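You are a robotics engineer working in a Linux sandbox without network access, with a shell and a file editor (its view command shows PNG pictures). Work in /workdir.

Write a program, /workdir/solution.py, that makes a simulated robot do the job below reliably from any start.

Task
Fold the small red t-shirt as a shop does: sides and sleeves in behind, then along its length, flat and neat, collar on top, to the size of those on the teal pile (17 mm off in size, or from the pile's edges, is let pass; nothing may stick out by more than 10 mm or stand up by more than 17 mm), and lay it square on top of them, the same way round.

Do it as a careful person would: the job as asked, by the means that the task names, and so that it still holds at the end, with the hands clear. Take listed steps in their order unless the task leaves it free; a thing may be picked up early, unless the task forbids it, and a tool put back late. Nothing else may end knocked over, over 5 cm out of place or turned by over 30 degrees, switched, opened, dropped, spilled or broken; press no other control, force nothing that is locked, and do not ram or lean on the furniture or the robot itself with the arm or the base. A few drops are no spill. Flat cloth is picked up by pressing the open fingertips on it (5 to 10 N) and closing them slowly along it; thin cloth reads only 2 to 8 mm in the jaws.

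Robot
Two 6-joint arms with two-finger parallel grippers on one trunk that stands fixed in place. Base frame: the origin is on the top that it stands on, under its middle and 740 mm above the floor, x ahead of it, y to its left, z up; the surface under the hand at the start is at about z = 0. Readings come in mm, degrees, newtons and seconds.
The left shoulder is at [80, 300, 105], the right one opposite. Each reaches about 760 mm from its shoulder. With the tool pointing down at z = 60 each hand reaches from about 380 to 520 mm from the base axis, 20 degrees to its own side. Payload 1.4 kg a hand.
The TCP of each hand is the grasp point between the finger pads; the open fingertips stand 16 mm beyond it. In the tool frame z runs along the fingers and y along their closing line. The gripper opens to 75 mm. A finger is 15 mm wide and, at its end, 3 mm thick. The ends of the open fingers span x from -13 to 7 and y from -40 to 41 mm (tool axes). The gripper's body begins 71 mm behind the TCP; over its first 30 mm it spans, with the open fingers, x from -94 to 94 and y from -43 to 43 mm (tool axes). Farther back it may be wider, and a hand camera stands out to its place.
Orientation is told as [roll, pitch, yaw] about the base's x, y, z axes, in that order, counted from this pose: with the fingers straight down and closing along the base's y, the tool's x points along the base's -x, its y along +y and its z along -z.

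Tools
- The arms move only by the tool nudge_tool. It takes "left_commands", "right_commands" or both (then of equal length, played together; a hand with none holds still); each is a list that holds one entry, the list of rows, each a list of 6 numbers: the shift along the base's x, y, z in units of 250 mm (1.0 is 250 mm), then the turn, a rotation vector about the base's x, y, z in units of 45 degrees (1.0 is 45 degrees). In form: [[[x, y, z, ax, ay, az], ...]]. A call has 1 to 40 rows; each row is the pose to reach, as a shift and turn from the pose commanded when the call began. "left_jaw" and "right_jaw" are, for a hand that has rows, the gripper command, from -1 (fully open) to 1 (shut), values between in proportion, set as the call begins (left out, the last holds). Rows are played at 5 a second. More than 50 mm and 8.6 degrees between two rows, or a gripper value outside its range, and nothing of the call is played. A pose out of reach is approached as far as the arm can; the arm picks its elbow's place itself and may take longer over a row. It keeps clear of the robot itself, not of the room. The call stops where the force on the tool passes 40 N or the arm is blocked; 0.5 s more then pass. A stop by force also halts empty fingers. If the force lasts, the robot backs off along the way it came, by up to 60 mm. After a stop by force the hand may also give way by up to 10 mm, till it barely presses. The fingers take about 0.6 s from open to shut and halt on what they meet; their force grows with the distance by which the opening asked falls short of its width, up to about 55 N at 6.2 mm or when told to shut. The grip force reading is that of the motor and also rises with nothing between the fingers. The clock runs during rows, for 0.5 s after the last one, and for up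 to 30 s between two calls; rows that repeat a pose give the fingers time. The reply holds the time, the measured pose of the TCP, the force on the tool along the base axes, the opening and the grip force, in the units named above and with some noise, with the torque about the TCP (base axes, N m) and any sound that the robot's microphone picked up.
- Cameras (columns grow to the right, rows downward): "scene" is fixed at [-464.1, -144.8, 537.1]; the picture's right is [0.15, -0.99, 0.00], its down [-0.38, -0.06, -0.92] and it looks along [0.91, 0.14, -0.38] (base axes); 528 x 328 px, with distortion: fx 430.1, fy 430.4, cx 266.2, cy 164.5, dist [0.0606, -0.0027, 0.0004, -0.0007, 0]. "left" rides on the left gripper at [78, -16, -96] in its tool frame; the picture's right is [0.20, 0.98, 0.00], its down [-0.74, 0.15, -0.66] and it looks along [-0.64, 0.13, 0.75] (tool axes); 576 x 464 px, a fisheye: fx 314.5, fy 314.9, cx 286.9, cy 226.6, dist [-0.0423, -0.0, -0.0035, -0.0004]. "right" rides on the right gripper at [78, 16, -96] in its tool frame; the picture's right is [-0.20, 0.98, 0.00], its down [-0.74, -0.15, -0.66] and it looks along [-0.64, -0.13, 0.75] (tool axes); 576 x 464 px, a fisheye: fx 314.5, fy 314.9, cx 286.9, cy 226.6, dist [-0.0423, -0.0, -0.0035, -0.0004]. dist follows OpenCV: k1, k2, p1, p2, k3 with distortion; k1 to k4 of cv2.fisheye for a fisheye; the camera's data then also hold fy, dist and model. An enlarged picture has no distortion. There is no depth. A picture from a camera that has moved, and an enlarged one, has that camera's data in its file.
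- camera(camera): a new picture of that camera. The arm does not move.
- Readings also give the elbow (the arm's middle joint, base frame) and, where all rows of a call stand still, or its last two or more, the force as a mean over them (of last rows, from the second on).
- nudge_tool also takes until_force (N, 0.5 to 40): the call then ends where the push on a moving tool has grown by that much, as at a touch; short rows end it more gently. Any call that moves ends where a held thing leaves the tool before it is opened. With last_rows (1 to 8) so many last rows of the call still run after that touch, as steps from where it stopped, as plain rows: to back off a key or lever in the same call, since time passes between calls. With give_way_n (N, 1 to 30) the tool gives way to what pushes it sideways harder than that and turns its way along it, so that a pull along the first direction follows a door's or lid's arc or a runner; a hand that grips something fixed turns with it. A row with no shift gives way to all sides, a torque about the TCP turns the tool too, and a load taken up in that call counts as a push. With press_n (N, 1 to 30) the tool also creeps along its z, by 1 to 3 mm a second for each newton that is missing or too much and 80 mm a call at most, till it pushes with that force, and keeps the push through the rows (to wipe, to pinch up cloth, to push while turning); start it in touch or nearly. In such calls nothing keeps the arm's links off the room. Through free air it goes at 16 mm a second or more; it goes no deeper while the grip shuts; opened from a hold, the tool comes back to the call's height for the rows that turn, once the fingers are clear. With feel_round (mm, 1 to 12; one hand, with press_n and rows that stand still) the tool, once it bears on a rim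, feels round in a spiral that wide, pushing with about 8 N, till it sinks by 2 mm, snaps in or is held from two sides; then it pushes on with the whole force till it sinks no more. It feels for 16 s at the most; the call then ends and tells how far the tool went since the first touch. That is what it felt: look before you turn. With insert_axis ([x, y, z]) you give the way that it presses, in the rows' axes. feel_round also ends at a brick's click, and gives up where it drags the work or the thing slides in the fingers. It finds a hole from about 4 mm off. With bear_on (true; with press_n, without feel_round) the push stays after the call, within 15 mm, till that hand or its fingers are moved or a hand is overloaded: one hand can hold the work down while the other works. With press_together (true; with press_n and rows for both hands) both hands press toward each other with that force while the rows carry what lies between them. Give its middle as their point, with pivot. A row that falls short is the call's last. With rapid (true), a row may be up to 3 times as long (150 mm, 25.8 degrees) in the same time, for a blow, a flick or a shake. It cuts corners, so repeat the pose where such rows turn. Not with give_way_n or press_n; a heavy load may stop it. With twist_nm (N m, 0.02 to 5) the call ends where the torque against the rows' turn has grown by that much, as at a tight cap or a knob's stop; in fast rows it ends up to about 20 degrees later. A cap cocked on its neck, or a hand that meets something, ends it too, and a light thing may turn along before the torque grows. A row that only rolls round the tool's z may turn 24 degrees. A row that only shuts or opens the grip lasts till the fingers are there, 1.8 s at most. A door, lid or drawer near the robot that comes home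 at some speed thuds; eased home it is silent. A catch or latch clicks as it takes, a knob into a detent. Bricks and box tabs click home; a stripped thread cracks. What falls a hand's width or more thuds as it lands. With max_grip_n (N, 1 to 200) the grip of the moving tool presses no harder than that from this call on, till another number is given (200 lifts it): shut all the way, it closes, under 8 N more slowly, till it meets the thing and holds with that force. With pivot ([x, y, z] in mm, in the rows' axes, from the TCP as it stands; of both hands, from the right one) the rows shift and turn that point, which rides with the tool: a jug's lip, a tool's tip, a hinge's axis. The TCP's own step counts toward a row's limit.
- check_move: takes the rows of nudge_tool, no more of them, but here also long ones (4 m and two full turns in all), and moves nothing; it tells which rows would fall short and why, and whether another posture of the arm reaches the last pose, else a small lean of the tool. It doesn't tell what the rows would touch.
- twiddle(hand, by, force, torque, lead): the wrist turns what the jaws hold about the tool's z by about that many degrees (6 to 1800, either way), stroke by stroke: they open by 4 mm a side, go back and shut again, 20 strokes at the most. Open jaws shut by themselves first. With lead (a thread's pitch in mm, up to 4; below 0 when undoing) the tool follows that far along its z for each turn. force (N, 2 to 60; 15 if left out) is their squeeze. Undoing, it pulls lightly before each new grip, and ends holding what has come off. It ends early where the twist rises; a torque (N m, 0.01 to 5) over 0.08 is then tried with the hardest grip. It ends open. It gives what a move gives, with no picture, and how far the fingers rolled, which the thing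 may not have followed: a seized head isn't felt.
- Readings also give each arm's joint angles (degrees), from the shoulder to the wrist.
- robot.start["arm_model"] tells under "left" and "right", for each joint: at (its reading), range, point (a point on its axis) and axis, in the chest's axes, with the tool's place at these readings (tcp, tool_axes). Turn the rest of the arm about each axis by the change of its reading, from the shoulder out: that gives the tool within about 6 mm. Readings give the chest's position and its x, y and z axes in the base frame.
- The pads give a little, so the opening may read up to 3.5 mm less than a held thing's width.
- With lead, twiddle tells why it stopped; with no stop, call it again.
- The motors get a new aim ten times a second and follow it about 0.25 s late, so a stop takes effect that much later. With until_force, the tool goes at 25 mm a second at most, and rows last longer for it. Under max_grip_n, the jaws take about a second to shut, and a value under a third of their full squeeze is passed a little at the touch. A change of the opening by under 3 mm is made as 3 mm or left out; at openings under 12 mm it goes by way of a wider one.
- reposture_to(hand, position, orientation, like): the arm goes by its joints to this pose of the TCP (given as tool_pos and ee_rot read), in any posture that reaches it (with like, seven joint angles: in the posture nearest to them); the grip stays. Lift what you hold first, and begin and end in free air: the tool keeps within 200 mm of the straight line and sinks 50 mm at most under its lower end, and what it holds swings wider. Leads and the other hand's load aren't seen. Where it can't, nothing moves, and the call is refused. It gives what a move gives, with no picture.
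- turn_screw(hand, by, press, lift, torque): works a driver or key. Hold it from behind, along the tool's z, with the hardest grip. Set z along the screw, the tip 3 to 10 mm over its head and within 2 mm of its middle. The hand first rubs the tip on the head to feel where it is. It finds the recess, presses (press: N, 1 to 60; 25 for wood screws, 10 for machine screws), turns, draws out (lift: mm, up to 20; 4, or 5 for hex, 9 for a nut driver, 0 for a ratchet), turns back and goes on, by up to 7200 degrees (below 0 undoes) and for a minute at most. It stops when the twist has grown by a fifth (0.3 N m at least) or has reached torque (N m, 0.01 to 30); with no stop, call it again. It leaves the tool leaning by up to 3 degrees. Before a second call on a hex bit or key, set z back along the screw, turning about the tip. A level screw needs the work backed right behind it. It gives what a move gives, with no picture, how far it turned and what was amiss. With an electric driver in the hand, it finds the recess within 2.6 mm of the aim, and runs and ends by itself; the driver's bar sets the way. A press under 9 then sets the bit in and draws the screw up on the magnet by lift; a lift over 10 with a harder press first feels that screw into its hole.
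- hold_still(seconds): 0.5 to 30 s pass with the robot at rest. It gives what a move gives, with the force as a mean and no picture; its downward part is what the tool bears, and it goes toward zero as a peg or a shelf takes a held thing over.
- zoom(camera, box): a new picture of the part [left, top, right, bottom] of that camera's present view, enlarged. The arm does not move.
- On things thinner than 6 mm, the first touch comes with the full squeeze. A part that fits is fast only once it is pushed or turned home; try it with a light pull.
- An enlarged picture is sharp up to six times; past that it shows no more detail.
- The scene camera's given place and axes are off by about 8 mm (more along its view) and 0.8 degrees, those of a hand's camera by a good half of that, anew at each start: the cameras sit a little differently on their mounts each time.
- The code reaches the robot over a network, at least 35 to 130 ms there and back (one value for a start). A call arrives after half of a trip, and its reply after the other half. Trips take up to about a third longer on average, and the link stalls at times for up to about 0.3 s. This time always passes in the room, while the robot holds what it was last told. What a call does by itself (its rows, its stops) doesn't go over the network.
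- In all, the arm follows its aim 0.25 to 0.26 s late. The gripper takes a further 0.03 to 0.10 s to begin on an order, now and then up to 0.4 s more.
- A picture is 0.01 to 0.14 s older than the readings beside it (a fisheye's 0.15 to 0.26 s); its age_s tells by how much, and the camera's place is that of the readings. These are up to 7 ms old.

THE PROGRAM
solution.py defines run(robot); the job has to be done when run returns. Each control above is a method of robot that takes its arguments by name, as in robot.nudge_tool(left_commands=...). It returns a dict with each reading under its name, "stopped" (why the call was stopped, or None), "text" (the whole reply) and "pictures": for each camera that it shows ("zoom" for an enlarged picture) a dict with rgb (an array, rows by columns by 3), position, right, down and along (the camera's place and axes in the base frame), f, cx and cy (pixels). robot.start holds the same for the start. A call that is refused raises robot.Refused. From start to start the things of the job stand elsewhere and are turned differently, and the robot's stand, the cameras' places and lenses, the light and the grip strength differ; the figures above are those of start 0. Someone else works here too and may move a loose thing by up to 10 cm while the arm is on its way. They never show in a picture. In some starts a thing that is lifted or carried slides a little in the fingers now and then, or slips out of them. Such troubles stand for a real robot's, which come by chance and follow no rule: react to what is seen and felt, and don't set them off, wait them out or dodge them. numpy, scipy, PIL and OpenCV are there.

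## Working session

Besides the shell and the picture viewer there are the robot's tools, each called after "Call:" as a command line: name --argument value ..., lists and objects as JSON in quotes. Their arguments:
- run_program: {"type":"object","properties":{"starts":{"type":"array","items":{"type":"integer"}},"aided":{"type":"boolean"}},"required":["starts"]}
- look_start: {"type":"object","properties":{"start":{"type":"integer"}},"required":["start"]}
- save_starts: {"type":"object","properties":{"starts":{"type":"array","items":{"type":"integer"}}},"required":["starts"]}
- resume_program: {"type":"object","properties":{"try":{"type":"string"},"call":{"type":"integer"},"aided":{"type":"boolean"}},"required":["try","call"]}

Start 0 reads:
time: 0.0
left_tool_pos: [397.7, 296.8, 119.2]
left_ee_rot: [-0.3, 0.6, -0.1]
left_force: [-0.3, -0.2, 0.5]
left_moment: [-0.01, -0.06, -0.01]
left_width: 75.1
left_grip_force: 0.2
left_joint angles: [0.4, 25.2, 0.0, 75.2, 80.3, 89.7, 0.4]
left_elbow: [191.8, 299.1, 344.1]
right_tool_pos: [396.5, -296.9, 122.4]
right_ee_rot: [0.2, 1.6, 0.0]
right_force: [0.2, 0.1, -0.1]
right_moment: [0.01, -0.03, 0.01]
right_width: 75.1
right_grip_force: 0.1
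right_joint angles: [0.4, 25.9, 0.0, 73.6, 82.0, 89.8, 0.3]
right_elbow: [195.1, -298.9, 343.0]
chest position: [-0.2, -0.1, 105.1]
chest axes: [[1.0, 0.0, 0.0], [0.0, 1.0, 0.0], [0.0, 0.0, 1.0]]
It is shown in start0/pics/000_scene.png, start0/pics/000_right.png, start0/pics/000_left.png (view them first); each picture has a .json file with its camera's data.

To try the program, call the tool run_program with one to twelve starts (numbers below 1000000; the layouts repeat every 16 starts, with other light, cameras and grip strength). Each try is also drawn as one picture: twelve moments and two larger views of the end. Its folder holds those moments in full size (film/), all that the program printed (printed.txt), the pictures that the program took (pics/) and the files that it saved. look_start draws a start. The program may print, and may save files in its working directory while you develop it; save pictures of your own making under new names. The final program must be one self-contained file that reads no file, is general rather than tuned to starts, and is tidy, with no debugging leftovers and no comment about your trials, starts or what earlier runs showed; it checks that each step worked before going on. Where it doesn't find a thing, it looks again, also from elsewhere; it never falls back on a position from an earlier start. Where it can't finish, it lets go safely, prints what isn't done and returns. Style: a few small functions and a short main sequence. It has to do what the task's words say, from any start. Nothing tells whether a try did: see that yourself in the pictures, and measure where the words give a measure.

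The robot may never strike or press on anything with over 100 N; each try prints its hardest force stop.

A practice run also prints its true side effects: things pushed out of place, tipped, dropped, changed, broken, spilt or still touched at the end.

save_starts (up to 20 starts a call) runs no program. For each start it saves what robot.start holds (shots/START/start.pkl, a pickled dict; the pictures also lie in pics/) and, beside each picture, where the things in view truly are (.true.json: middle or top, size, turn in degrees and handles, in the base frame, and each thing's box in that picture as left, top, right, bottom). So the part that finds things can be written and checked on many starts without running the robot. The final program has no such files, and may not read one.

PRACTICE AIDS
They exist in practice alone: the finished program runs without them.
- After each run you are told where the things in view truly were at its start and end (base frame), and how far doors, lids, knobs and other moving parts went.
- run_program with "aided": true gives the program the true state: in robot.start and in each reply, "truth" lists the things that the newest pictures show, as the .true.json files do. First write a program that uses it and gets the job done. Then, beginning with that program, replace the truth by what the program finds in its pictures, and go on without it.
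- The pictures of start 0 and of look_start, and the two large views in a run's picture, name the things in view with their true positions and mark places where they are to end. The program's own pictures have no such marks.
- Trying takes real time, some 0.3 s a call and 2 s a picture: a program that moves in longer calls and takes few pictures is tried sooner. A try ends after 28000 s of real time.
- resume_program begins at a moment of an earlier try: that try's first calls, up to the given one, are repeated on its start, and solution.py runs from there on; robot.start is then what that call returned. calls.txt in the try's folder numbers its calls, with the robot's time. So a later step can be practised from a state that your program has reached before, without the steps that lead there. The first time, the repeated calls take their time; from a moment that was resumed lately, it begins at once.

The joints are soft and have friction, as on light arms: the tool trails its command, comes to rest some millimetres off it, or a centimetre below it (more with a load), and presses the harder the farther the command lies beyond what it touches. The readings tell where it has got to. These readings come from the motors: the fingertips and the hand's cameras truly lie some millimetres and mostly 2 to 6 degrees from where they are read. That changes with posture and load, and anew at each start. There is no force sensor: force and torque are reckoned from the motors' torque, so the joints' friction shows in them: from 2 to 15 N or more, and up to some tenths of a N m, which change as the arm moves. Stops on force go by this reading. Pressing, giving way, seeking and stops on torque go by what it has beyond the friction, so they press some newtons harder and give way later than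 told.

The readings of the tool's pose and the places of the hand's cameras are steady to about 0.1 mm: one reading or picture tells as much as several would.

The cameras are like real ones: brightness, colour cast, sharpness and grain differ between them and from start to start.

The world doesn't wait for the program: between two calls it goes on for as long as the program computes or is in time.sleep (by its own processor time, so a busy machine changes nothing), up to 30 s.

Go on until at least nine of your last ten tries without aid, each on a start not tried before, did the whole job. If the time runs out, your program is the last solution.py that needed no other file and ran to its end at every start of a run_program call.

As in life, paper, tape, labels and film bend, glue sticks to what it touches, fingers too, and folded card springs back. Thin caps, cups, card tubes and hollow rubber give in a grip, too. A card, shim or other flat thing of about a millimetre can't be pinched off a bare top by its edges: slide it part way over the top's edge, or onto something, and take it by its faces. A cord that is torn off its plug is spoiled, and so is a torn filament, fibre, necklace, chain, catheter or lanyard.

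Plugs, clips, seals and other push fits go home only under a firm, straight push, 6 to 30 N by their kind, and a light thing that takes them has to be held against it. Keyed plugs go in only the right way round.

```bash
cd /workdir && ls -laR . | head -50 && cat start0/pics/*.json; nproc; free -g; python3 -c "import numpy, scipy, cv2, PIL; print(numpy.__version__, scipy.__version__, cv2.__version__, PIL.__version__)"
```

```text
.:
total 16
drwxr-xr-x  4 agent agent 4096 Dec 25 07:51 .
drwxr-xr-x 22 root  root  4096 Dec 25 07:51 ..
drwxr-xr-x  2 agent agent 4096 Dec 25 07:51 pics
drwxr-xr-x  3 agent agent 4096 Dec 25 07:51 start0

./pics:
total 8
drwxr-xr-x 2 agent agent 4096 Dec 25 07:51 .
drwxr-xr-x 4 agent agent 4096 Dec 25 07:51 ..

./start0:
total 12
drwxr-xr-x 3 agent agent 4096 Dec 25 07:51 .
drwxr-xr-x 4 agent agent 4096 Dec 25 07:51 ..
drwxr-xr-x 2 agent agent 4096 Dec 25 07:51 pics

./start0/pics:
total 984
drwxr-xr-x 2 agent agent   4096 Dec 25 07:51 .
drwxr-xr-x 3 agent agent   4096 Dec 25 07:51 ..
-rw-r--r-- 1 agent agent    270 Jan  1  1970 000_left.json
-rw-r--r-- 1 agent agent 324361 Jan  1  1970 000_left.png
-rw-r--r-- 1 agent agent    271 Jan  1  1970 000_right.json
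-rw-r--r-- 1 agent agent 402929 Jan  1  1970 000_right.png
-rw-r--r-- 1 agent agent    276 Jan  1  1970 000_scene.json
-rw-r--r-- 1 agent agent 252252 Jan  1  1970 000_scene.png
{"position": [320.7, 280.5, 217.0], "right": [-0.2017, 0.9795, -0.004], "down": [0.7445, 0.156, 0.6491], "along": [0.6364, 0.1279, -0.7607], "f": 314.5, "cx": 286.9, "cy": 226.6, "fy": 314.9, "dist": [-0.0423, -0.0, -0.0035, -0.0004], "model": "fisheye", "age_s": 0.181}{"position": [320.1, -281.6, 221.1], "right": [0.2024, 0.9793, -0.003], "down": [0.7548, -0.154, 0.6377], "along": [0.624, -0.1314, -0.7703], "f": 314.5, "cx": 286.9, "cy": 226.6, "fy": 314.9, "dist": [-0.0423, -0.0, -0.0035, -0.0004], "model": "fisheye", "age_s": 0.187}{"position": [-464.1, -144.8, 537.1], "right": [0.1507, -0.9886, 0.0], "down": [-0.3795, -0.0579, -0.9234], "along": [0.9128, 0.1392, -0.3839], "f": 430.1, "cx": 266.2, "cy": 164.5, "fy": 430.4, "dist": [0.0606, -0.0027, 0.0004, -0.0007, 0], "model": "radial", "age_s": 0.032}2
               total        used        free      shared  buff/cache   available
Mem:               3           0           3           0           0           3
Swap:              0           0           0
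2.3.5 1.16.1 4.12.0 12.3.0
```

View /workdir/start0/pics/000_scene.png

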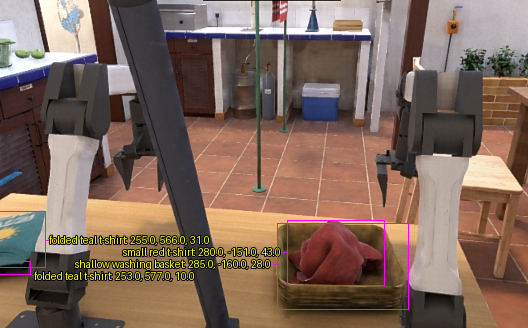

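View /workdir/start0/pics/000_right.png

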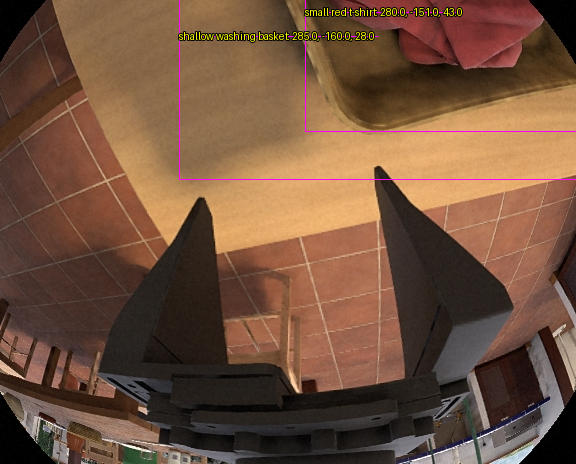

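View /workdir/start0/pics/000_left.png

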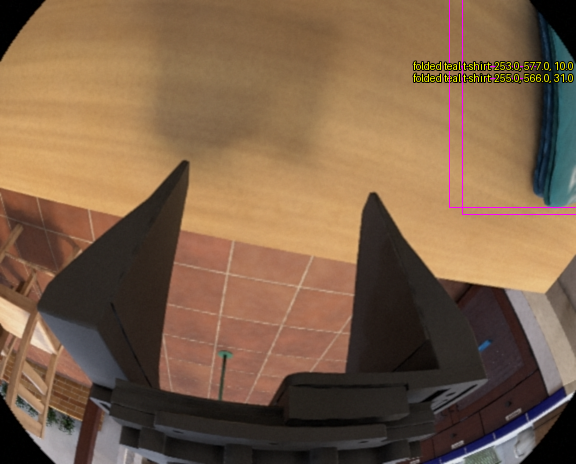

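Call:
save_starts --starts '[0,1,2,3,4,5,6,7,8,9,10,11,12,13,14,15]'

```text
shots/0: start.pkl, pics/000_scene.true.json, pics/000_right.true.json, pics/000_left.true.json
shots/1: start.pkl, pics/000_scene.true.json, pics/000_right.true.json, pics/000_left.true.json
shots/2: start.pkl, pics/000_scene.true.json, pics/000_right.true.json, pics/000_left.true.json
shots/3: start.pkl, pics/000_scene.true.json, pics/000_right.true.json, pics/000_left.true.json
shots/4: start.pkl, pics/000_scene.true.json, pics/000_right.true.json, pics/000_left.true.json
shots/5: start.pkl, pics/000_scene.true.json, pics/000_right.true.json, pics/000_left.true.json
shots/6: start.pkl, pics/000_scene.true.json, pics/000_right.true.json, pics/000_left.true.json
shots/7: start.pkl, pics/000_scene.true.json, pics/000_right.true.json, pics/000_left.true.json
shots/8: start.pkl, pics/000_scene.true.json, pics/000_right.true.json, pics/000_left.true.json
shots/9: start.pkl, pics/000_scene.true.json, pics/000_right.true.json, pics/000_left.true.json
shots/10: start.pkl, pics/000_scene.true.json, pics/000_right.true.json, pics/000_left.true.json
shots/11: start.pkl, pics/000_scene.true.json, pics/000_right.true.json, pics/000_left.true.json
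shots/12: start.pkl, pics/000_scene.true.json, pics/000_right.true.json, pics/000_left.true.json
shots/13: start.pkl, pics/000_scene.true.json, pics/000_right.true.json, pics/000_left.true.json
shots/14: start.pkl, pics/000_scene.true.json, pics/000_right.true.json, pics/000_left.true.json
shots/15: start.pkl, pics/000_scene.true.json, pics/000_right.true.json, pics/000_left.true.json
```

Call:
look_start --start 1

```text
time: 0.0
left_tool_pos: [396.7, 296.7, 109.6]
left_ee_rot: [-0.2, 0.8, 0.0]
left_force: [-0.4, -0.1, 0.5]
left_moment: [0.01, -0.03, -0.01]
left_width: 75.0
left_grip_force: 0.1
left_joint angles: [0.4, 25.0, 0.0, 77.6, 78.2, 89.8, 0.4]
left_elbow: [191.9, 298.8, 344.0]
right_tool_pos: [397.6, -296.5, 121.8]
right_ee_rot: [0.3, 1.2, 0.2]
right_force: [-0.1, -0.1, 0.4]
right_moment: [0.0, -0.01, -0.03]
right_width: 75.0
right_grip_force: 0.1
right_joint angles: [0.4, 25.9, 0.0, 73.7, 81.7, 89.7, 0.2]
right_elbow: [195.0, -299.1, 343.1]
chest position: [-0.0, -0.2, 105.0]
chest axes: [[1.0, 0.0, 0.0], [0.0, 1.0, 0.0], [0.0, 0.0, 1.0]]
pictures: runs/002_start1/pics/000_scene.png, runs/002_start1/pics/000_right.png, runs/002_start1/pics/000_left.png
```

```bash
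cd /workdir && cat shots/0/pics/000_scene.true.json; echo; for i in $(seq 0 15); do python3 - <<EOF
import json
d=json.load(open('shots/$i/pics/000_scene.true.json'))
print($i, json.dumps(d)[:1500])
EOF
done; python3 - <<EOF
import pickle
s=pickle.load(open('shots/0/start.pkl','rb'))
for k,v in s.items():
    if k!='pictures': print(k, repr(v))
for k,v in s['pictures'].items():
    print(k,{a:(b if a!='rgb' else b.shape) for a,b in v.items()})
EOF
```

```text
{"time_s": 0.0, "things": [{"name": "small red t-shirt", "centre": [280.0, -151.0, 43.0], "corners": [[189.0, -126.0, 51.0], [305.0, -254.0, 27.0], [376.0, -178.0, 11.0], [294.0, -60.0, 26.0]], "top_z": 129.0, "own_corners": [[295.0, -118.0, 8.0], [293.0, -178.0, 7.0], [319.0, -238.0, 7.0], [232.0, -107.0, 7.0]], "lies_open": 0.17, "neck": [279.0, -184.0, 59.0], "box": [287, 220, 384, 285]}, {"name": "shallow washing basket", "centre": [285.0, -160.0, 28.0], "size": [235.0, 215.0, 55.0], "yaw": 98.0, "tilt": 0, "foot_top_z": [0.0, 55.0], "box": [277, 223, 408, 309]}, {"name": "folded teal t-shirt", "centre": [255.0, 566.0, 31.0], "size": [189.0, 229.0, 21.0], "yaw": 121.0, "tilt": 0, "foot_top_z": [21.0, 42.0], "box": [-3, 211, 45, 267]}, {"name": "folded teal t-shirt", "centre": [253.0, 577.0, 10.0], "size": [189.0, 229.0, 21.0], "yaw": 118.0, "tilt": 0, "foot_top_z": [-2.0, 22.0], "box": [-3, 261, 30, 274]}]}
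0 {"time_s": 0.0, "things": [{"name": "small red t-shirt", "centre": [280.0, -151.0, 43.0], "corners": [[189.0, -126.0, 51.0], [305.0, -254.0, 27.0], [376.0, -178.0, 11.0], [294.0, -60.0, 26.0]], "top_z": 129.0, "own_corners": [[295.0, -118.0, 8.0], [293.0, -178.0, 7.0], [319.0, -238.0, 7.0], [232.0, -107.0, 7.0]], "lies_open": 0.17, "neck": [279.0, -184.0, 59.0], "box": [287, 220, 384, 285]}, {"name": "shallow washing basket", "centre": [285.0, -160.0, 28.0], "size": [235.0, 215.0, 55.0], "yaw": 98.0, "tilt": 0, "foot_top_z": [0.0, 55.0], "box": [277, 223, 408, 309]}, {"name": "folded teal t-shirt", "centre": [255.0, 566.0, 31.0], "size": [189.0, 229.0, 21.0], "yaw": 121.0, "tilt": 0, "foot_top_z": [21.0, 42.0], "box": [-3, 211, 45, 267]}, {"name": "folded teal t-shirt", "centre": [253.0, 577.0, 10.0], "size": [189.0, 229.0, 21.0], "yaw": 118.0, "tilt": 0, "foot_top_z": [-2.0, 22.0], "box": [-3, 261, 30, 274]}]}
1 {"time_s": 0.0, "things": [{"name": "small red t-shirt", "centre": [274.0, -257.0, 43.0], "corners": [[183.0, -234.0, 51.0], [301.0, -361.0, 27.0], [371.0, -284.0, 11.0], [288.0, -167.0, 26.0]], "top_z": 129.0, "own_corners": [[289.0, -225.0, 8.0], [288.0, -284.0, 7.0], [314.0, -344.0, 7.0], [226.0, -214.0, 7.0]], "lies_open": 0.16, "neck": [274.0, -291.0, 59.0], "box": [206, 221, 340, 329]}, {"name": "folded teal t-shirt", "centre": [290.0, 379.0, 31.0], "size": [189.0, 229.0, 21.0], "yaw": 61.0, "tilt": 0, "foot_top_z": [21.0, 42.0], "box": [218, 125, 302, 156]}, {"name": "shallow washing basket", "centre": [279.0, -267.0, 28.0], "size": [235.0, 215.0, 55.0], "yaw": 99.0, "tilt": 0, "foot_top_z": [0.0, 55.0], "box": [192, 224, 375, 329]}, {"name": "folded teal t-shirt", "centre": [297.0, 381.0, 10.0], "size": [189.0, 229.0, 21.0], "yaw": 59.0, "tilt": 0, "foot_top_z":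 [-2.0, 22.0], "box": [217, 140, 305, 163]}]}
2 {"time_s": 0.0, "things": [{"name": "small red t-shirt", "centre": [303.0, -112.0, 43.0], "corners": [[213.0, -85.0, 51.0], [324.0, -217.0, 27.0], [398.0, -143.0, 11.0], [320.0, -22.0, 26.0]], "top_z": 129.0, "own_corners": [[319.0, -81.0, 8.0], [315.0, -140.0, 7.0], [339.0, -201.0, 7.0], [256.0, -67.0, 7.0]], "lies_open": 0.16, "neck": [301.0, -146.0, 59.0], "box": [138, 216, 249, 292]}, {"name": "shallow washing basket", "centre": [307.0, -122.0, 28.0], "size": [235.0, 215.0, 55.0], "yaw": 96.0, "tilt": 0, "foot_top_z": [0.0, 55.0], "box": [105, 234, 266, 323]}, {"name": "folded teal t-shirt", "centre": [254.0, 532.0, 31.0], "size": [189.0, 229.0, 21.0], "yaw": 107.0, "tilt": 0, "foot_top_z": [21.0, 42.0], "box": [514, 277, 535, 300]}, {"name": "folded teal t-shirt", "centre": [252.0, 536.0, 10.0], "size": [189.0, 229.0, 21.0], "yaw": 104.0, "tilt": 0, "foot_top_z": [-2.0, 22.0], "box": [519, 291, 535, 308]}]}
3 {"time_s": 0.0, "things": [{"name": "small red t-shirt", "centre": [306.0, -200.0, 43.0], "corners": [[238.0, -135.0, 51.0], [279.0, -303.0, 27.0], [378.0, -270.0, 11.0], [362.0, -128.0, 26.0]], "top_z": 129.0, "own_corners": [[335.0, -179.0, 8.0], [305.0, -231.0, 7.0], [299.0, -295.0, 7.0], [285.0, -138.0, 7.0]], "lies_open": 0.17, "neck": [290.0, -229.0, 59.0], "box": [91, 215, 212, 293]}, {"name": "shallow washing basket", "centre": [306.0, -211.0, 28.0], "size": [235.0, 215.0, 55.0], "yaw": 70.0, "tilt": 0, "foot_top_z": [0.0, 55.0], "box": [50, 237, 234, 328]}, {"name": "folded teal t-shirt", "centre": [376.0, 454.0, 31.0], "size": [189.0, 229.0, 21.0], "yaw": 78.0, "tilt": 0, "foot_top_z": [21.0, 42.0], "box": [461, 235, 535, 284]}, {"name": "folded teal t-shirt", "centre": [379.0, 466.0, 10.0], "size": [189.0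, 229.0, 21.0], "yaw": 76.0, "tilt": 0, "foot_top_z": [-2.0, 22.0], "box": [466, 246, 535, 298]}]}
4 {"time_s": 0.0, "things": [{"name": "small red t-shirt", "centre": [298.0, -172.0, 43.0], "corners": [[205.0, -184.0, 51.0], [361.0, -258.0, 27.0], [398.0, -161.0, 11.0], [277.0, -83.0, 26.0]], "top_z": 129.0, "own_corners": [[300.0, -136.0, 8.0], [321.0, -192.0, 7.0], [368.0, -238.0, 7.0], [237.0, -150.0, 7.0]], "lies_open": 0.16, "neck": [311.0, -203.0, 59.0], "box": [119, 184, 224, 257]}, {"name": "shallow washing basket", "centre": [307.0, -179.0, 28.0], "size": [235.0, 215.0, 55.0], "yaw": 121.0, "tilt": 0, "foot_top_z": [0.0, 55.0], "box": [101, 199, 238, 284]}, {"name": "folded teal t-shirt", "centre": [213.0, 532.0, 31.0], "size": [189.0, 229.0, 21.0], "yaw": 66.0, "tilt": 0, "foot_top_z": [21.0, 42.0], "box": [506, 236, 535, 296]}, {"name": "folded teal t-shirt", "centre": [219.0, 534.0, 10.0], "size": [189.0, 229.0, 21.0], "yaw": 63.0, "tilt": 0, "foot_top_z": [-2.0, 22.0], "box": [506, 284, 535, 310]}]}
5 {"time_s": 0.0, "things": [{"name": "small red t-shirt", "centre": [365.0, -115.0, 42.0], "corners": [[271.0, -119.0, 51.0], [420.0, -206.0, 27.0], [465.0, -112.0, 11.0], [352.0, -24.0, 26.0]], "top_z": 129.0, "own_corners": [[370.0, -79.0, 8.0], [387.0, -137.0, 7.0], [428.0, -186.0, 7.0], [306.0, -87.0, 7.0]], "lies_open": 0.16, "neck": [375.0, -147.0, 59.0], "box": [118, 217, 246, 305]}, {"name": "shallow washing basket", "centre": [373.0, -122.0, 28.0], "size": [235.0, 215.0, 55.0], "yaw": 116.0, "tilt": 0, "foot_top_z": [0.0, 55.0], "box": [100, 237, 271, 330]}, {"name": "folded teal t-shirt", "centre": [317.0, 529.0, 31.0], "size": [189.0, 229.0, 21.0], "yaw": 87.0, "tilt": 0, "foot_top_z": [21.0, 42.0], "box": [511, 254, 534, 277]}, {"name": "folded teal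 t-shirt", "centre": [319.0, 540.0, 10.0], "size": [189.0, 229.0, 21.0], "yaw": 85.0, "tilt": 0, "foot_top_z": [-2.0, 22.0], "box": [517, 266, 535, 285]}]}
6 {"time_s": 0.0, "things": [{"name": "small red t-shirt", "centre": [339.0, -100.0, 43.0], "corners": [[274.0, -32.0, 51.0], [307.0, -202.0, 27.0], [407.0, -174.0, 11.0], [399.0, -30.0, 26.0]], "top_z": 129.0, "own_corners": [[369.0, -81.0, 8.0], [337.0, -131.0, 7.0], [328.0, -195.0, 7.0], [321.0, -38.0, 7.0]], "lies_open": 0.16, "neck": [322.0, -129.0, 59.0], "box": [147, 219, 255, 299]}, {"name": "shallow washing basket", "centre": [339.0, -111.0, 28.0], "size": [235.0, 215.0, 55.0], "yaw": 67.0, "tilt": 0, "foot_top_z": [0.0, 55.0], "box": [112, 233, 278, 330]}, {"name": "folded teal t-shirt", "centre": [366.0, 617.0, 31.0], "size": [189.0, 229.0, 21.0], "yaw": 105.0, "tilt": 0, "foot_top_z": [21.0, 42.0]}, {"name": "folded teal t-shirt", "centre": [363.0, 619.0, 10.0], "size": [189.0, 229.0, 21.0], "yaw": 103.0, "tilt": 0, "foot_top_z": [-2.0, 22.0]}]}
7 {"time_s": 0.0, "things": [{"name": "small red t-shirt", "centre": [333.0, -99.0, 43.0], "corners": [[239.0, -104.0, 51.0], [390.0, -189.0, 27.0], [433.0, -94.0, 11.0], [319.0, -8.0, 26.0]], "top_z": 129.0, "own_corners": [[338.0, -63.0, 8.0], [355.0, -120.0, 7.0], [398.0, -169.0, 7.0], [274.0, -72.0, 7.0]], "lies_open": 0.17, "neck": [344.0, -130.0, 59.0], "box": [153, 218, 264, 314]}, {"name": "shallow washing basket", "centre": [341.0, -106.0, 28.0], "size": [235.0, 215.0, 55.0], "yaw": 116.0, "tilt": 0, "foot_top_z": [0.0, 55.0], "box": [121, 230, 294, 330]}, {"name": "folded teal t-shirt", "centre": [229.0, 484.0, 31.0], "size": [189.0, 229.0, 21.0], "yaw": 73.0, "tilt": 0, "foot_top_z": [21.0, 42.0], "box": [448, 225, 534, 266]}, {"name": "folded teal t-shirt",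 "centre": [234.0, 491.0, 10.0], "size": [189.0, 229.0, 21.0], "yaw": 70.0, "tilt": 0, "foot_top_z": [-2.0, 22.0], "box": [444, 233, 534, 278]}]}
8 {"time_s": 0.0, "things": [{"name": "small red t-shirt", "centre": [308.0, -176.0, 43.0], "corners": [[216.0, -195.0, 51.0], [377.0, -257.0, 27.0], [407.0, -158.0, 11.0], [281.0, -89.0, 26.0]], "top_z": 129.0, "own_corners": [[308.0, -140.0, 8.0], [333.0, -194.0, 7.0], [382.0, -236.0, 7.0], [246.0, -158.0, 7.0]], "lies_open": 0.17, "neck": [323.0, -206.0, 59.0], "box": [123, 207, 229, 269]}, {"name": "shallow washing basket", "centre": [317.0, -182.0, 28.0], "size": [235.0, 215.0, 55.0], "yaw": 125.0, "tilt": 0, "foot_top_z": [0.0, 55.0], "box": [100, 228, 242, 300]}, {"name": "folded teal t-shirt", "centre": [214.0, 612.0, 31.0], "size": [189.0, 229.0, 21.0], "yaw": 108.0, "tilt": 0, "foot_top_z": [21.0, 42.0]}, {"name": "folded teal t-shirt", "centre": [212.0, 617.0, 10.0], "size": [189.0, 229.0, 21.0], "yaw": 105.0, "tilt": 0, "foot_top_z": [-2.0, 22.0]}]}
9 {"time_s": 0.0, "things": [{"name": "small red t-shirt", "centre": [389.0, -157.0, 43.0], "corners": [[307.0, -110.0, 51.0], [386.0, -264.0, 27.0], [475.0, -209.0, 11.0], [426.0, -74.0, 26.0]], "top_z": 129.0, "own_corners": [[412.0, -130.0, 8.0], [395.0, -187.0, 7.0], [404.0, -251.0, 7.0], [354.0, -102.0, 7.0]], "lies_open": 0.17, "neck": [380.0, -189.0, 59.0], "box": [77, 225, 197, 320]}, {"name": "shallow washing basket", "centre": [391.0, -168.0, 28.0], "size": [235.0, 215.0, 55.0], "yaw": 83.0, "tilt": 0, "foot_top_z": [0.0, 55.0], "box": [33, 234, 218, 332]}, {"name": "folded teal t-shirt", "centre": [293.0, 492.0, 31.0], "size": [189.0, 229.0, 21.0], "yaw": 64.0, "tilt": 0, "foot_top_z": [21.0, 42.0], "box": [457, 245, 536, 327]}, {"name": "folded teal t-shirt",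 "centre": [300.0, 494.0, 10.0], "size": [189.0, 229.0, 21.0], "yaw": 61.0, "tilt": 0, "foot_top_z": [-2.0, 22.0], "box": [456, 297, 536, 332]}]}
10 {"time_s": 0.0, "things": [{"name": "small red t-shirt", "centre": [350.0, -124.0, 43.0], "corners": [[266.0, -83.0, 51.0], [356.0, -230.0, 27.0], [440.0, -168.0, 11.0], [381.0, -38.0, 26.0]], "top_z": 129.0, "own_corners": [[372.0, -95.0, 8.0], [359.0, -153.0, 7.0], [373.0, -216.0, 7.0], [311.0, -72.0, 7.0]], "lies_open": 0.17, "neck": [344.0, -156.0, 59.0], "box": [176, 203, 249, 248]}, {"name": "shallow washing basket", "centre": [354.0, -134.0, 28.0], "size": [235.0, 215.0, 55.0], "yaw": 88.0, "tilt": 0, "foot_top_z": [0.0, 55.0], "box": [154, 217, 266, 270]}, {"name": "folded teal t-shirt", "centre": [366.0, 503.0, 31.0], "size": [189.0, 229.0, 21.0], "yaw": 85.0, "tilt": 0, "foot_top_z": [21.0, 42.0], "box": [438, 251, 535, 301]}, {"name": "folded teal t-shirt", "centre": [368.0, 516.0, 10.0], "size": [189.0, 229.0, 21.0], "yaw": 83.0, "tilt": 0, "foot_top_z": [-2.0, 22.0], "box": [444, 271, 535, 313]}]}
11 {"time_s": 0.0, "things": [{"name": "small red t-shirt", "centre": [389.0, -114.0, 43.0], "corners": [[334.0, -38.0, 51.0], [344.0, -210.0, 27.0], [447.0, -196.0, 11.0], [457.0, -53.0, 26.0]], "top_z": 129.0, "own_corners": [[421.0, -99.0, 8.0], [383.0, -144.0, 7.0], [365.0, -206.0, 7.0], [379.0, -49.0, 7.0]], "lies_open": 0.16, "neck": [368.0, -140.0, 59.0], "box": [181, 200, 261, 259]}, {"name": "shallow washing basket", "centre": [387.0, -124.0, 28.0], "size": [235.0, 215.0, 55.0], "yaw": 59.0, "tilt": 0, "foot_top_z": [0.0, 55.0], "box": [159, 210, 276, 280]}, {"name": "folded teal t-shirt", "centre": [282.0, 559.0, 31.0], "size": [189.0, 229.0, 21.0], "yaw": 96.0, "tilt": 0, "foot_top_z": [21.0, 42.0], "box": [386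, 177, 474, 211]}, {"name": "folded teal t-shirt", "centre": [280.0, 564.0, 10.0], "size": [189.0, 229.0, 21.0], "yaw": 94.0, "tilt": 0, "foot_top_z": [-2.0, 22.0], "box": [390, 192, 476, 217]}]}
12 {"time_s": 0.0, "things": [{"name": "small red t-shirt", "centre": [346.0, -98.0, 43.0], "corners": [[255.0, -71.0, 51.0], [368.0, -202.0, 27.0], [441.0, -128.0, 11.0], [362.0, -8.0, 26.0]], "top_z": 129.0, "own_corners": [[362.0, -66.0, 8.0], [359.0, -126.0, 7.0], [382.0, -186.0, 7.0], [299.0, -53.0, 7.0]], "lies_open": 0.16, "neck": [344.0, -131.0, 59.0], "box": [251, 212, 368, 293]}, {"name": "shallow washing basket", "centre": [350.0, -107.0, 28.0], "size": [235.0, 215.0, 55.0], "yaw": 97.0, "tilt": 0, "foot_top_z": [0.0, 55.0], "box": [234, 231, 391, 324]}, {"name": "folded teal t-shirt", "centre": [245.0, 495.0, 31.0], "size": [189.0, 229.0, 21.0], "yaw": 63.0, "tilt": 0, "foot_top_z": [21.0, 42.0]}, {"name": "folded teal t-shirt", "centre": [252.0, 497.0, 10.0], "size": [189.0, 229.0, 21.0], "yaw": 60.0, "tilt": 0, "foot_top_z": [-2.0, 22.0]}]}
13 {"time_s": 0.0, "things": [{"name": "small red t-shirt", "centre": [347.0, -228.0, 43.0], "corners": [[287.0, -156.0, 51.0], [308.0, -328.0, 27.0], [410.0, -306.0, 11.0], [411.0, -163.0, 26.0]], "top_z": 129.0, "own_corners": [[378.0, -211.0, 8.0], [343.0, -259.0, 7.0], [329.0, -322.0, 7.0], [333.0, -165.0, 7.0]], "lies_open": 0.17, "neck": [328.0, -256.0, 59.0], "box": [140, 202, 214, 260]}, {"name": "shallow washing basket", "centre": [346.0, -239.0, 28.0], "size": [235.0, 215.0, 55.0], "yaw": 63.0, "tilt": 0, "foot_top_z": [0.0, 55.0], "box": [113, 206, 230, 279]}, {"name": "folded teal t-shirt", "centre": [342.0, 481.0, 31.0], "size": [189.0, 229.0, 21.0], "yaw": 84.0, "tilt": 0, "foot_top_z": [21.0, 42.0], "box": [419, 237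, 515, 297]}, {"name": "folded teal t-shirt", "centre": [344.0, 495.0, 10.0], "size": [189.0, 229.0, 21.0], "yaw": 82.0, "tilt": 0, "foot_top_z": [-2.0, 22.0], "box": [425, 262, 516, 308]}]}
14 {"time_s": 0.0, "things": [{"name": "small red t-shirt", "centre": [306.0, -117.0, 43.0], "corners": [[215.0, -92.0, 51.0], [330.0, -221.0, 27.0], [402.0, -145.0, 11.0], [321.0, -27.0, 26.0]], "top_z": 129.0, "own_corners": [[322.0, -85.0, 8.0], [320.0, -144.0, 7.0], [344.0, -204.0, 7.0], [258.0, -73.0, 7.0]], "lies_open": 0.17, "neck": [305.0, -150.0, 59.0], "box": [241, 212, 351, 288]}, {"name": "shallow washing basket", "centre": [311.0, -126.0, 28.0], "size": [235.0, 215.0, 55.0], "yaw": 98.0, "tilt": 0, "foot_top_z": [0.0, 55.0], "box": [224, 228, 371, 317]}, {"name": "folded teal t-shirt", "centre": [344.0, 495.0, 31.0], "size": [189.0, 229.0, 21.0], "yaw": 65.0, "tilt": 0, "foot_top_z": [21.0, 42.0]}, {"name": "folded teal t-shirt", "centre": [351.0, 497.0, 10.0], "size": [189.0, 229.0, 21.0], "yaw": 62.0, "tilt": 0, "foot_top_z": [-2.0, 22.0]}]}
15 {"time_s": 0.0, "things": [{"name": "small red t-shirt", "centre": [385.0, -186.0, 43.0], "corners": [[291.0, -193.0, 51.0], [443.0, -276.0, 27.0], [480.0, -170.0, 10.0], [368.0, -96.0, 26.0]], "top_z": 129.0, "own_corners": [[389.0, -151.0, 8.0], [407.0, -208.0, 7.0], [450.0, -255.0, 7.0], [325.0, -161.0, 7.0]], "lies_open": 0.17, "neck": [395.0, -218.0, 59.0], "box": [83, 212, 202, 286]}, {"name": "shallow washing basket", "centre": [393.0, -193.0, 28.0], "size": [235.0, 215.0, 55.0], "yaw": 118.0, "tilt": 0, "foot_top_z": [0.0, 55.0], "box": [54, 232, 215, 320]}, {"name": "folded teal t-shirt", "centre": [363.0, 583.0, 31.0], "size": [189.0, 229.0, 21.0], "yaw": 78.0, "tilt": 0, "foot_top_z": [21.0, 42.0]}, {"name": "folded teal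 t-shirt", "centre": [366.0, 594.0, 10.0], "size": [189.0, 229.0, 21.0], "yaw": 75.0, "tilt": 0, "foot_top_z": [-2.0, 22.0]}]}
stopped None
text 'time: 0.0\nleft_tool_pos: [397.7, 296.8, 119.2]\nleft_ee_rot: [-0.3, 0.6, -0.1]\nleft_force: [-0.3, -0.2, 0.5]\nleft_moment: [-0.01, -0.06, -0.01]\nleft_width: 75.1\nleft_grip_force: 0.2\nleft_joint angles: [0.4, 25.2, 0.0, 75.2, 80.3, 89.7, 0.4]\nleft_elbow: [191.8, 299.1, 344.1]\nright_tool_pos: [396.5, -296.9, 122.4]\nright_ee_rot: [0.2, 1.6, 0.0]\nright_force: [0.2, 0.1, -0.1]\nright_moment: [0.01, -0.03, 0.01]\nright_width: 75.1\nright_grip_force: 0.1\nright_joint angles: [0.4, 25.9, 0.0, 73.6, 82.0, 89.8, 0.3]\nright_elbow: [195.1, -298.9, 343.0]\nchest position: [-0.2, -0.1, 105.1]\nchest axes: [[1.0, 0.0, 0.0], [0.0, 1.0, 0.0], [0.0, 0.0, 1.0]]'
time 0.0
left_tool_pos [397.7, 296.8, 119.2]
left_ee_rot [-0.3, 0.6, -0.1]
left_force [-0.3, -0.2, 0.5]
left_moment [-0.01, -0.06, -0.01]
left_width 75.1
left_grip_force 0.2
left_joint angles [0.4, 25.2, 0.0, 75.2, 80.3, 89.7, 0.4]
left_elbow [191.8, 299.1, 344.1]
right_tool_pos [396.5, -296.9, 122.4]
right_ee_rot [0.2, 1.6, 0.0]
right_force [0.2, 0.1, -0.1]
right_moment [0.01, -0.03, 0.01]
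right_width 75.1
right_grip_force 0.1
right_joint angles [0.4, 25.9, 0.0, 73.6, 82.0, 89.8, 0.3]
right_elbow [195.1, -298.9, 343.0]
chest position [-0.2, -0.1, 105.1]
chest axes [[1.0, 0.0, 0.0], [0.0, 1.0, 0.0], [0.0, 0.0, 1.0]]
arm_model {'left': {'at': [0.42, 25.19, 0.0, 75.17, 80.26, 89.74, 0.37], 'range': [[-148.0, 173.0], [-88.0, 118.0], [0.0, 0.0], [2.0, 175.0], [-88.0, 88.0], [2.0, 178.0], [-118.0, 118.0]], 'point': [[60.0, 300.0, -40.9], [80.0, 299.8, 0.0], [80.0, 299.8, 0.0], [192.3, 299.0, 238.9], [444.1, 297.2, 253.9], [482.8, 296.9, 179.5], [443.0, 297.0, 144.6]], 'axis': [[0.0, 0.0, -1.0], [0.0073, 1.0, 0.0], [0.0, 0.0, 0.0], [0.0073, 1.0, 0.0], [0.0073, 1.0, 0.0], [0.9999, -0.0073, -0.0108], [0.0108, 0.0045, 0.9999]], 'slides': [False, False, False, False, False, False, False], 'tcp': [397.6, 296.5, 14.1], 'tool_axes': [[-0.9999, 0.0009, 0.0108], [0.0009, 1.0, -0.0045], [-0.0108, -0.0045, -0.9999]]}, 'right': {'at': [0.37, 25.89, 0.0, 73.64, 82.02, 89.81, 0.33], 'range': [[-148.0, 173.0], [-88.0, 118.0], [0.0, 0.0], [2.0, 175.0], [-88.0, 88.0], [2.0, 178.0], [-118.0, 118.0]], 'point': [[60.0, -300.0, -40.9], [80.0, -299.8, 0.0], [80.0, -299.8, 0.0], [195.3, -299.1, 237.5], [446.8, -297.5, 256.1], [484.3, -297.3, 181.1], [443.9, -297.4, 146.9]], 'axis': [[0.0, 0.0, 1.0], [-0.0065, 1.0, 0.0], [0.0, 0.0, 0.0], [-0.0065, 1.0, 0.0], [-0.0065, 1.0, 0.0], [-0.9996, -0.0065, 0.0271], [-0.0271, 0.0031, -0.9996]], 'slides': [False, False, False, False, False, False, False], 'tcp': [396.3, -297.0, 17.1], 'tool_axes': [[-0.9996, -0.0007, 0.0271], [-0.0006, 1.0, 0.0031], [-0.0271, 0.0031, -0.9996]]}}
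scene {'position': array([-464.1, -144.8,  537.1]), 'right': array([ 0.1507, -0.9886,  0.    ]), 'down': array([-0.3795, -0.0579, -0.9234]), 'along': array([ 0.9128,  0.1392, -0.3839]), 'f': 430.1, 'cx': 266.2, 'cy': 164.5, 'fy': 430.4, 'dist': array([ 0.0606, -0.0027,  0.0004, -0.0007,  0.    ]), 'model': 'radial', 'age_s': 0.032, 'rgb': (328, 528, 3)}
right {'position': array([ 320.1, -281.6,  221.1]), 'right': array([ 0.2024,  0.9793, -0.003 ]), 'down': array([ 0.7548, -0.154 ,  0.6377]), 'along': array([ 0.624 , -0.1314, -0.7703]), 'f': 314.5, 'cx': 286.9, 'cy': 226.6, 'fy': 314.9, 'dist': array([-0.0423, -0.    , -0.0035, -0.0004]), 'model': 'fisheye', 'age_s': 0.187, 'rgb': (464, 576, 3)}
left {'position': array([320.7, 280.5, 217. ]), 'right': array([-0.2017,  0.9795, -0.004 ]), 'down': array([0.7445, 0.156 , 0.6491]), 'along': array([ 0.6364,  0.1279, -0.7607]), 'f': 314.5, 'cx': 286.9, 'cy': 226.6, 'fy': 314.9, 'dist': array([-0.0423, -0.    , -0.0035, -0.0004]), 'model': 'fisheye', 'age_s': 0.181, 'rgb': (464, 576, 3)}
```

```bash
cd /workdir && mkdir -p v && python3 - <<EOF
import pickle, numpy as np
from PIL import Image
ims=[pickle.load(open(f'shots/{i}/start.pkl','rb'))['pictures']['scene']['rgb'] for i in range(16)]
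print([i.shape for i in ims])
for k in range(2):
    W=Image.new('RGB',(528*3,328*3))
    for j,im in enumerate(ims[k*8:k*8+8]):
        W.paste(Image.fromarray(im),(528*(j%3),328*(j//3)))
    W.save(f'v/scenes{k}.png')
EOF
```

```text
[(328, 528, 3), (328, 528, 3), (328, 528, 3), (328, 528, 3), (328, 528, 3), (328, 528, 3), (328, 528, 3), (328, 528, 3), (328, 528, 3), (328, 528, 3), (328, 528, 3), (328, 528, 3), (328, 528, 3), (328, 528, 3), (328, 528, 3), (328, 528, 3)]
```

View /workdir/v/scenes0.png

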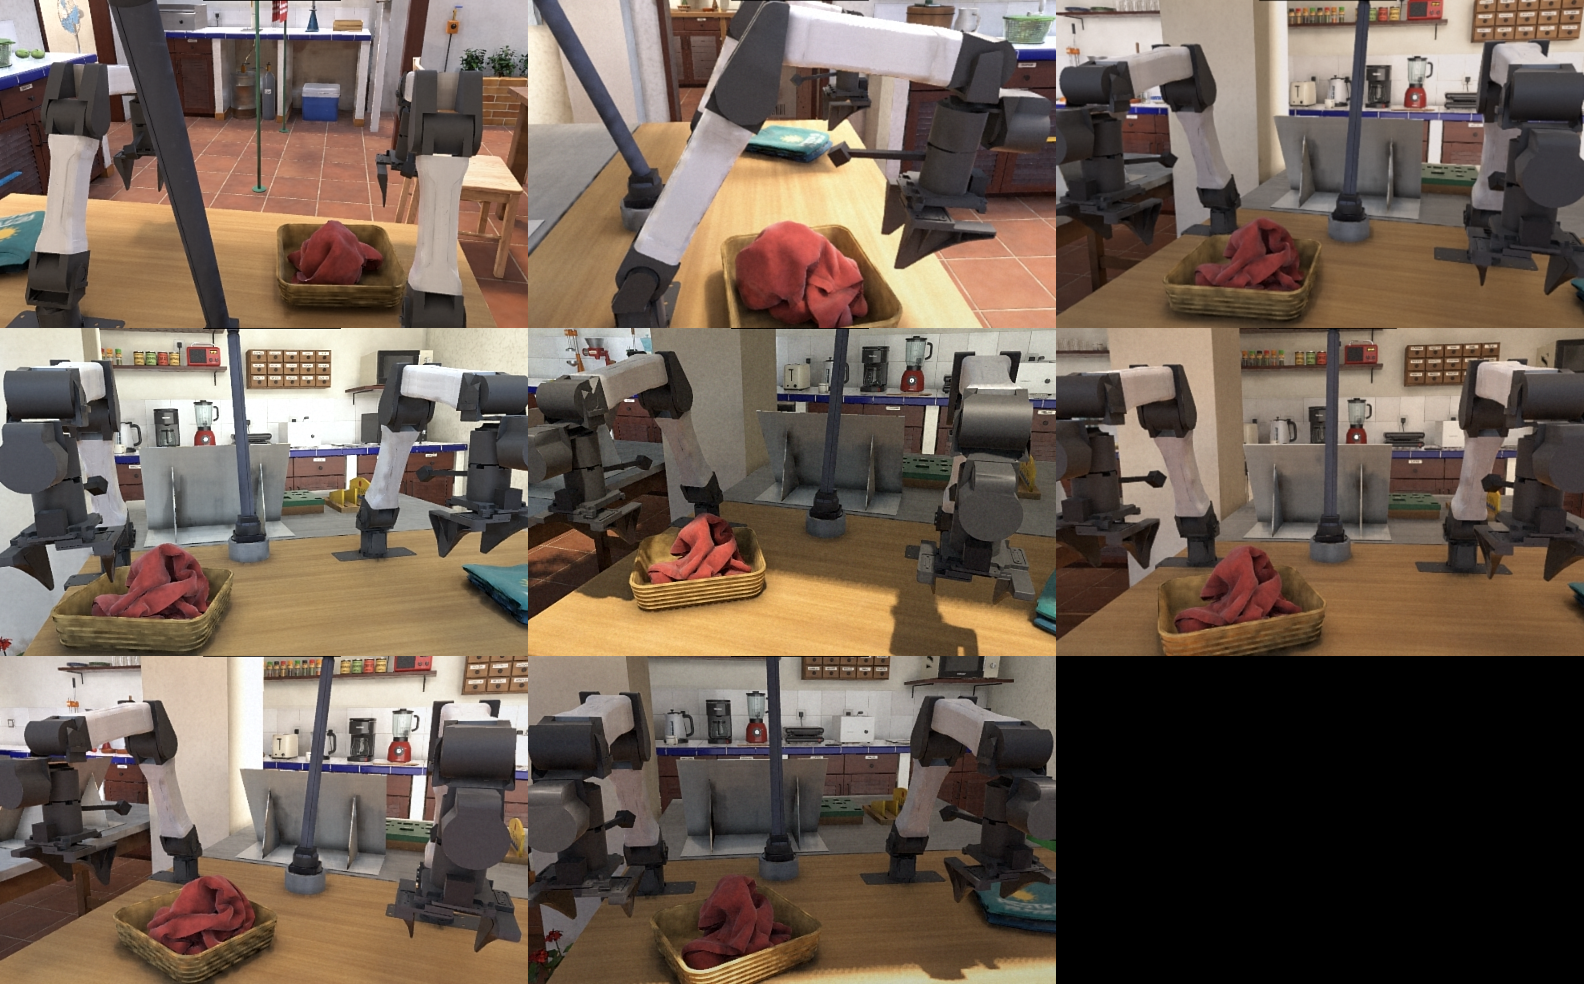

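View /workdir/v/scenes1.png

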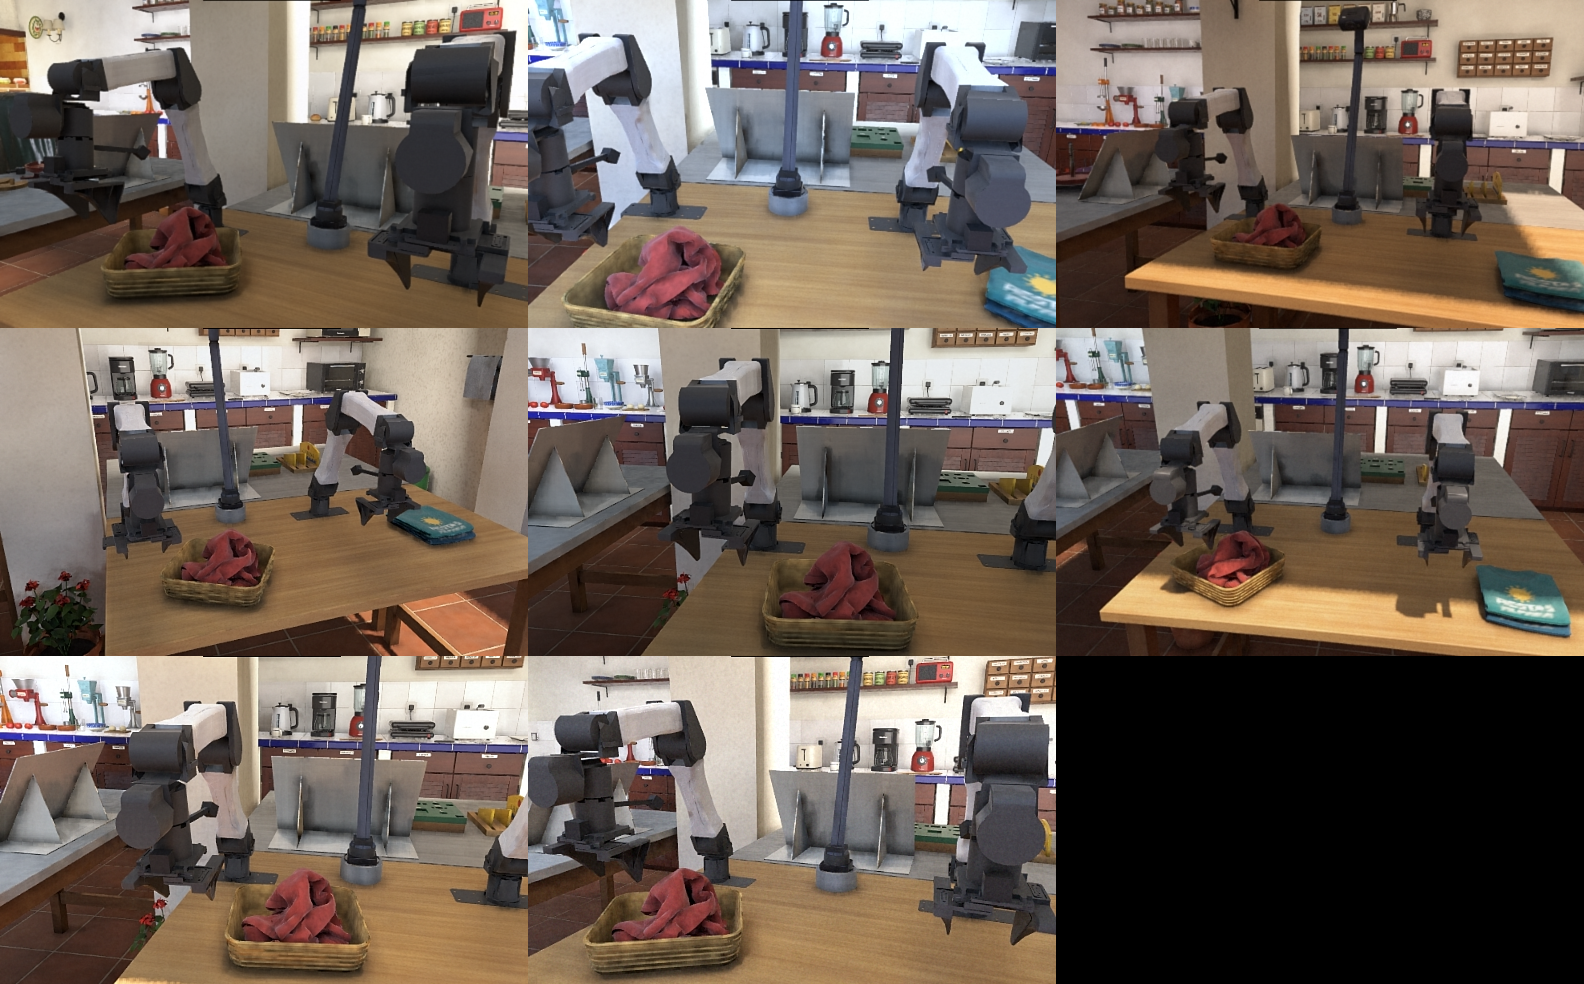

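```bash
cd /workdir && cat > kin.py <<'EOF'
import numpy as np, pickle
from scipy.spatial.transform import Rotation as Rot
from scipy.optimize import least_squares
S=pickle.load(open('/workdir/shots/0/start.pkl','rb'))
DOWN=np.diag([-1.,1.,-1.])
IDX=[0,1,3,4,5,6]
class Arm:
    def __init__(s,start,side):
        m=start['arm_model'][side]
        s.at=np.array(m['at'])[IDX]; s.rng=np.array(m['range'])[IDX]
        c=np.array(start['chest position'])
        s.pt=np.array(m['point'])[IDX]+c; s.ax=np.array(m['axis'])[IDX]
        s.ax/=np.linalg.norm(s.ax,axis=1)[:,None]
        s.tcp=np.array(m['tcp'])+c; s.R=np.array(m['tool_axes']).T
    def fk(s,q,all=False):
        R=np.eye(3);t=np.zeros(3);pts=[]
        for i in range(6):
            pts.append(R@s.pt[i]+t)
            Ri=Rot.from_rotvec(s.ax[i]*np.radians(q[i]-s.at[i])).as_matrix()
            t=t+R@(s.pt[i]-Ri@s.pt[i]); R=R@Ri
        if all: return R@s.tcp+t,R@s.R,pts
        return R@s.tcp+t,R@s.R
    def ik(s,p,R,q0=None):
        def f(q):
            a,b=s.fk(q)
            return np.r_[a-p,200*Rot.from_matrix(b@R.T).as_rotvec()]
        r=least_squares(f,s.at if q0 is None else np.clip(q0,s.rng[:,0]+1e-3,s.rng[:,1]-1e-3),bounds=(s.rng[:,0],s.rng[:,1]),max_nfev=60)
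        return r.x,np.linalg.norm(r.fun)
def ori(roll,pitch,yaw):
    return Rot.from_euler('xyz',[roll,pitch,yaw],degrees=True).as_matrix()@DOWN
if __name__=='__main__':
    A=Arm(S,'left')
    print(A.fk(A.at))
    print(A.pt)
    for pitch in (30,15,0,-20,-45,-70,-90):
        print('pitch',pitch)
        for z in (10,60,120,200,300,400,500,600,700):
            ok=[x for x in range(100,860,20) if A.ik(np.array([x,300,z]),ori(0,pitch,0))[1]<1]
            print('  z',z,(min(ok)-60,max(ok)-60) if ok else None)
EOF
time python3 kin.py
```

```text
(array([397.4, 296.4, 119.2]), array([[-9.999e-01,  9.000e-04, -1.080e-02],
       [ 9.000e-04,  1.000e+00, -4.500e-03],
       [ 1.080e-02, -4.500e-03, -9.999e-01]]))
[[ 59.8 299.9  64.2]
 [ 79.8 299.7 105.1]
 [192.1 298.9 344. ]
 [443.9 297.1 359. ]
 [482.6 296.8 284.6]
 [442.8 296.9 249.7]]
pitch 30
  z 10 (40, 300)
  z 60 (40, 240)
  z 120 None
  z 200 None
  z 300 None
  z 400 None
  z 500 None
  z 600 None
  z 700 None
pitch 15
  z 10 (40, 380)
  z 60 (40, 340)
  z 120 (80, 240)
  z 200 None
  z 300 None
  z 400 None
  z 500 None
  z 600 None
  z 700 None
pitch 0
  z 10 (40, 460)
  z 60 (40, 440)
  z 120 (60, 380)
  z 200 None
  z 300 None
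  z 400 None
  z 500 None
  z 600 None
  z 700 None
pitch -20
  z 10 (40, 540)
  z 60 (40, 540)
  z 120 (60, 500)
  z 200 (120, 440)
  z 300 None
  z 400 None
  z 500 None
  z 600 None
  z 700 None
pitch -45
  z 10 (140, 660)
  z 60 (100, 640)
  z 120 (40, 620)
  z 200 (60, 580)
  z 300 (120, 480)
  z 400 None
  z 500 None
  z 600 None
  z 700 None
pitch -70
  z 10 (320, 740)
  z 60 (140, 740)
  z 120 (140, 720)
  z 200 (120, 680)
  z 300 (40, 620)
  z 400 (80, 520)
  z 500 None
  z 600 None
  z 700 None
pitch -90
  z 10 (520, 760)
  z 60 (440, 760)
  z 120 (320, 760)
  z 200 (220, 740)
  z 300 (100, 700)
  z 400 (40, 640)
  z 500 (40, 520)
  z 600 None
  z 700 None
real	2m21.660s
user	2m21.444s
sys	0m0.232s
```

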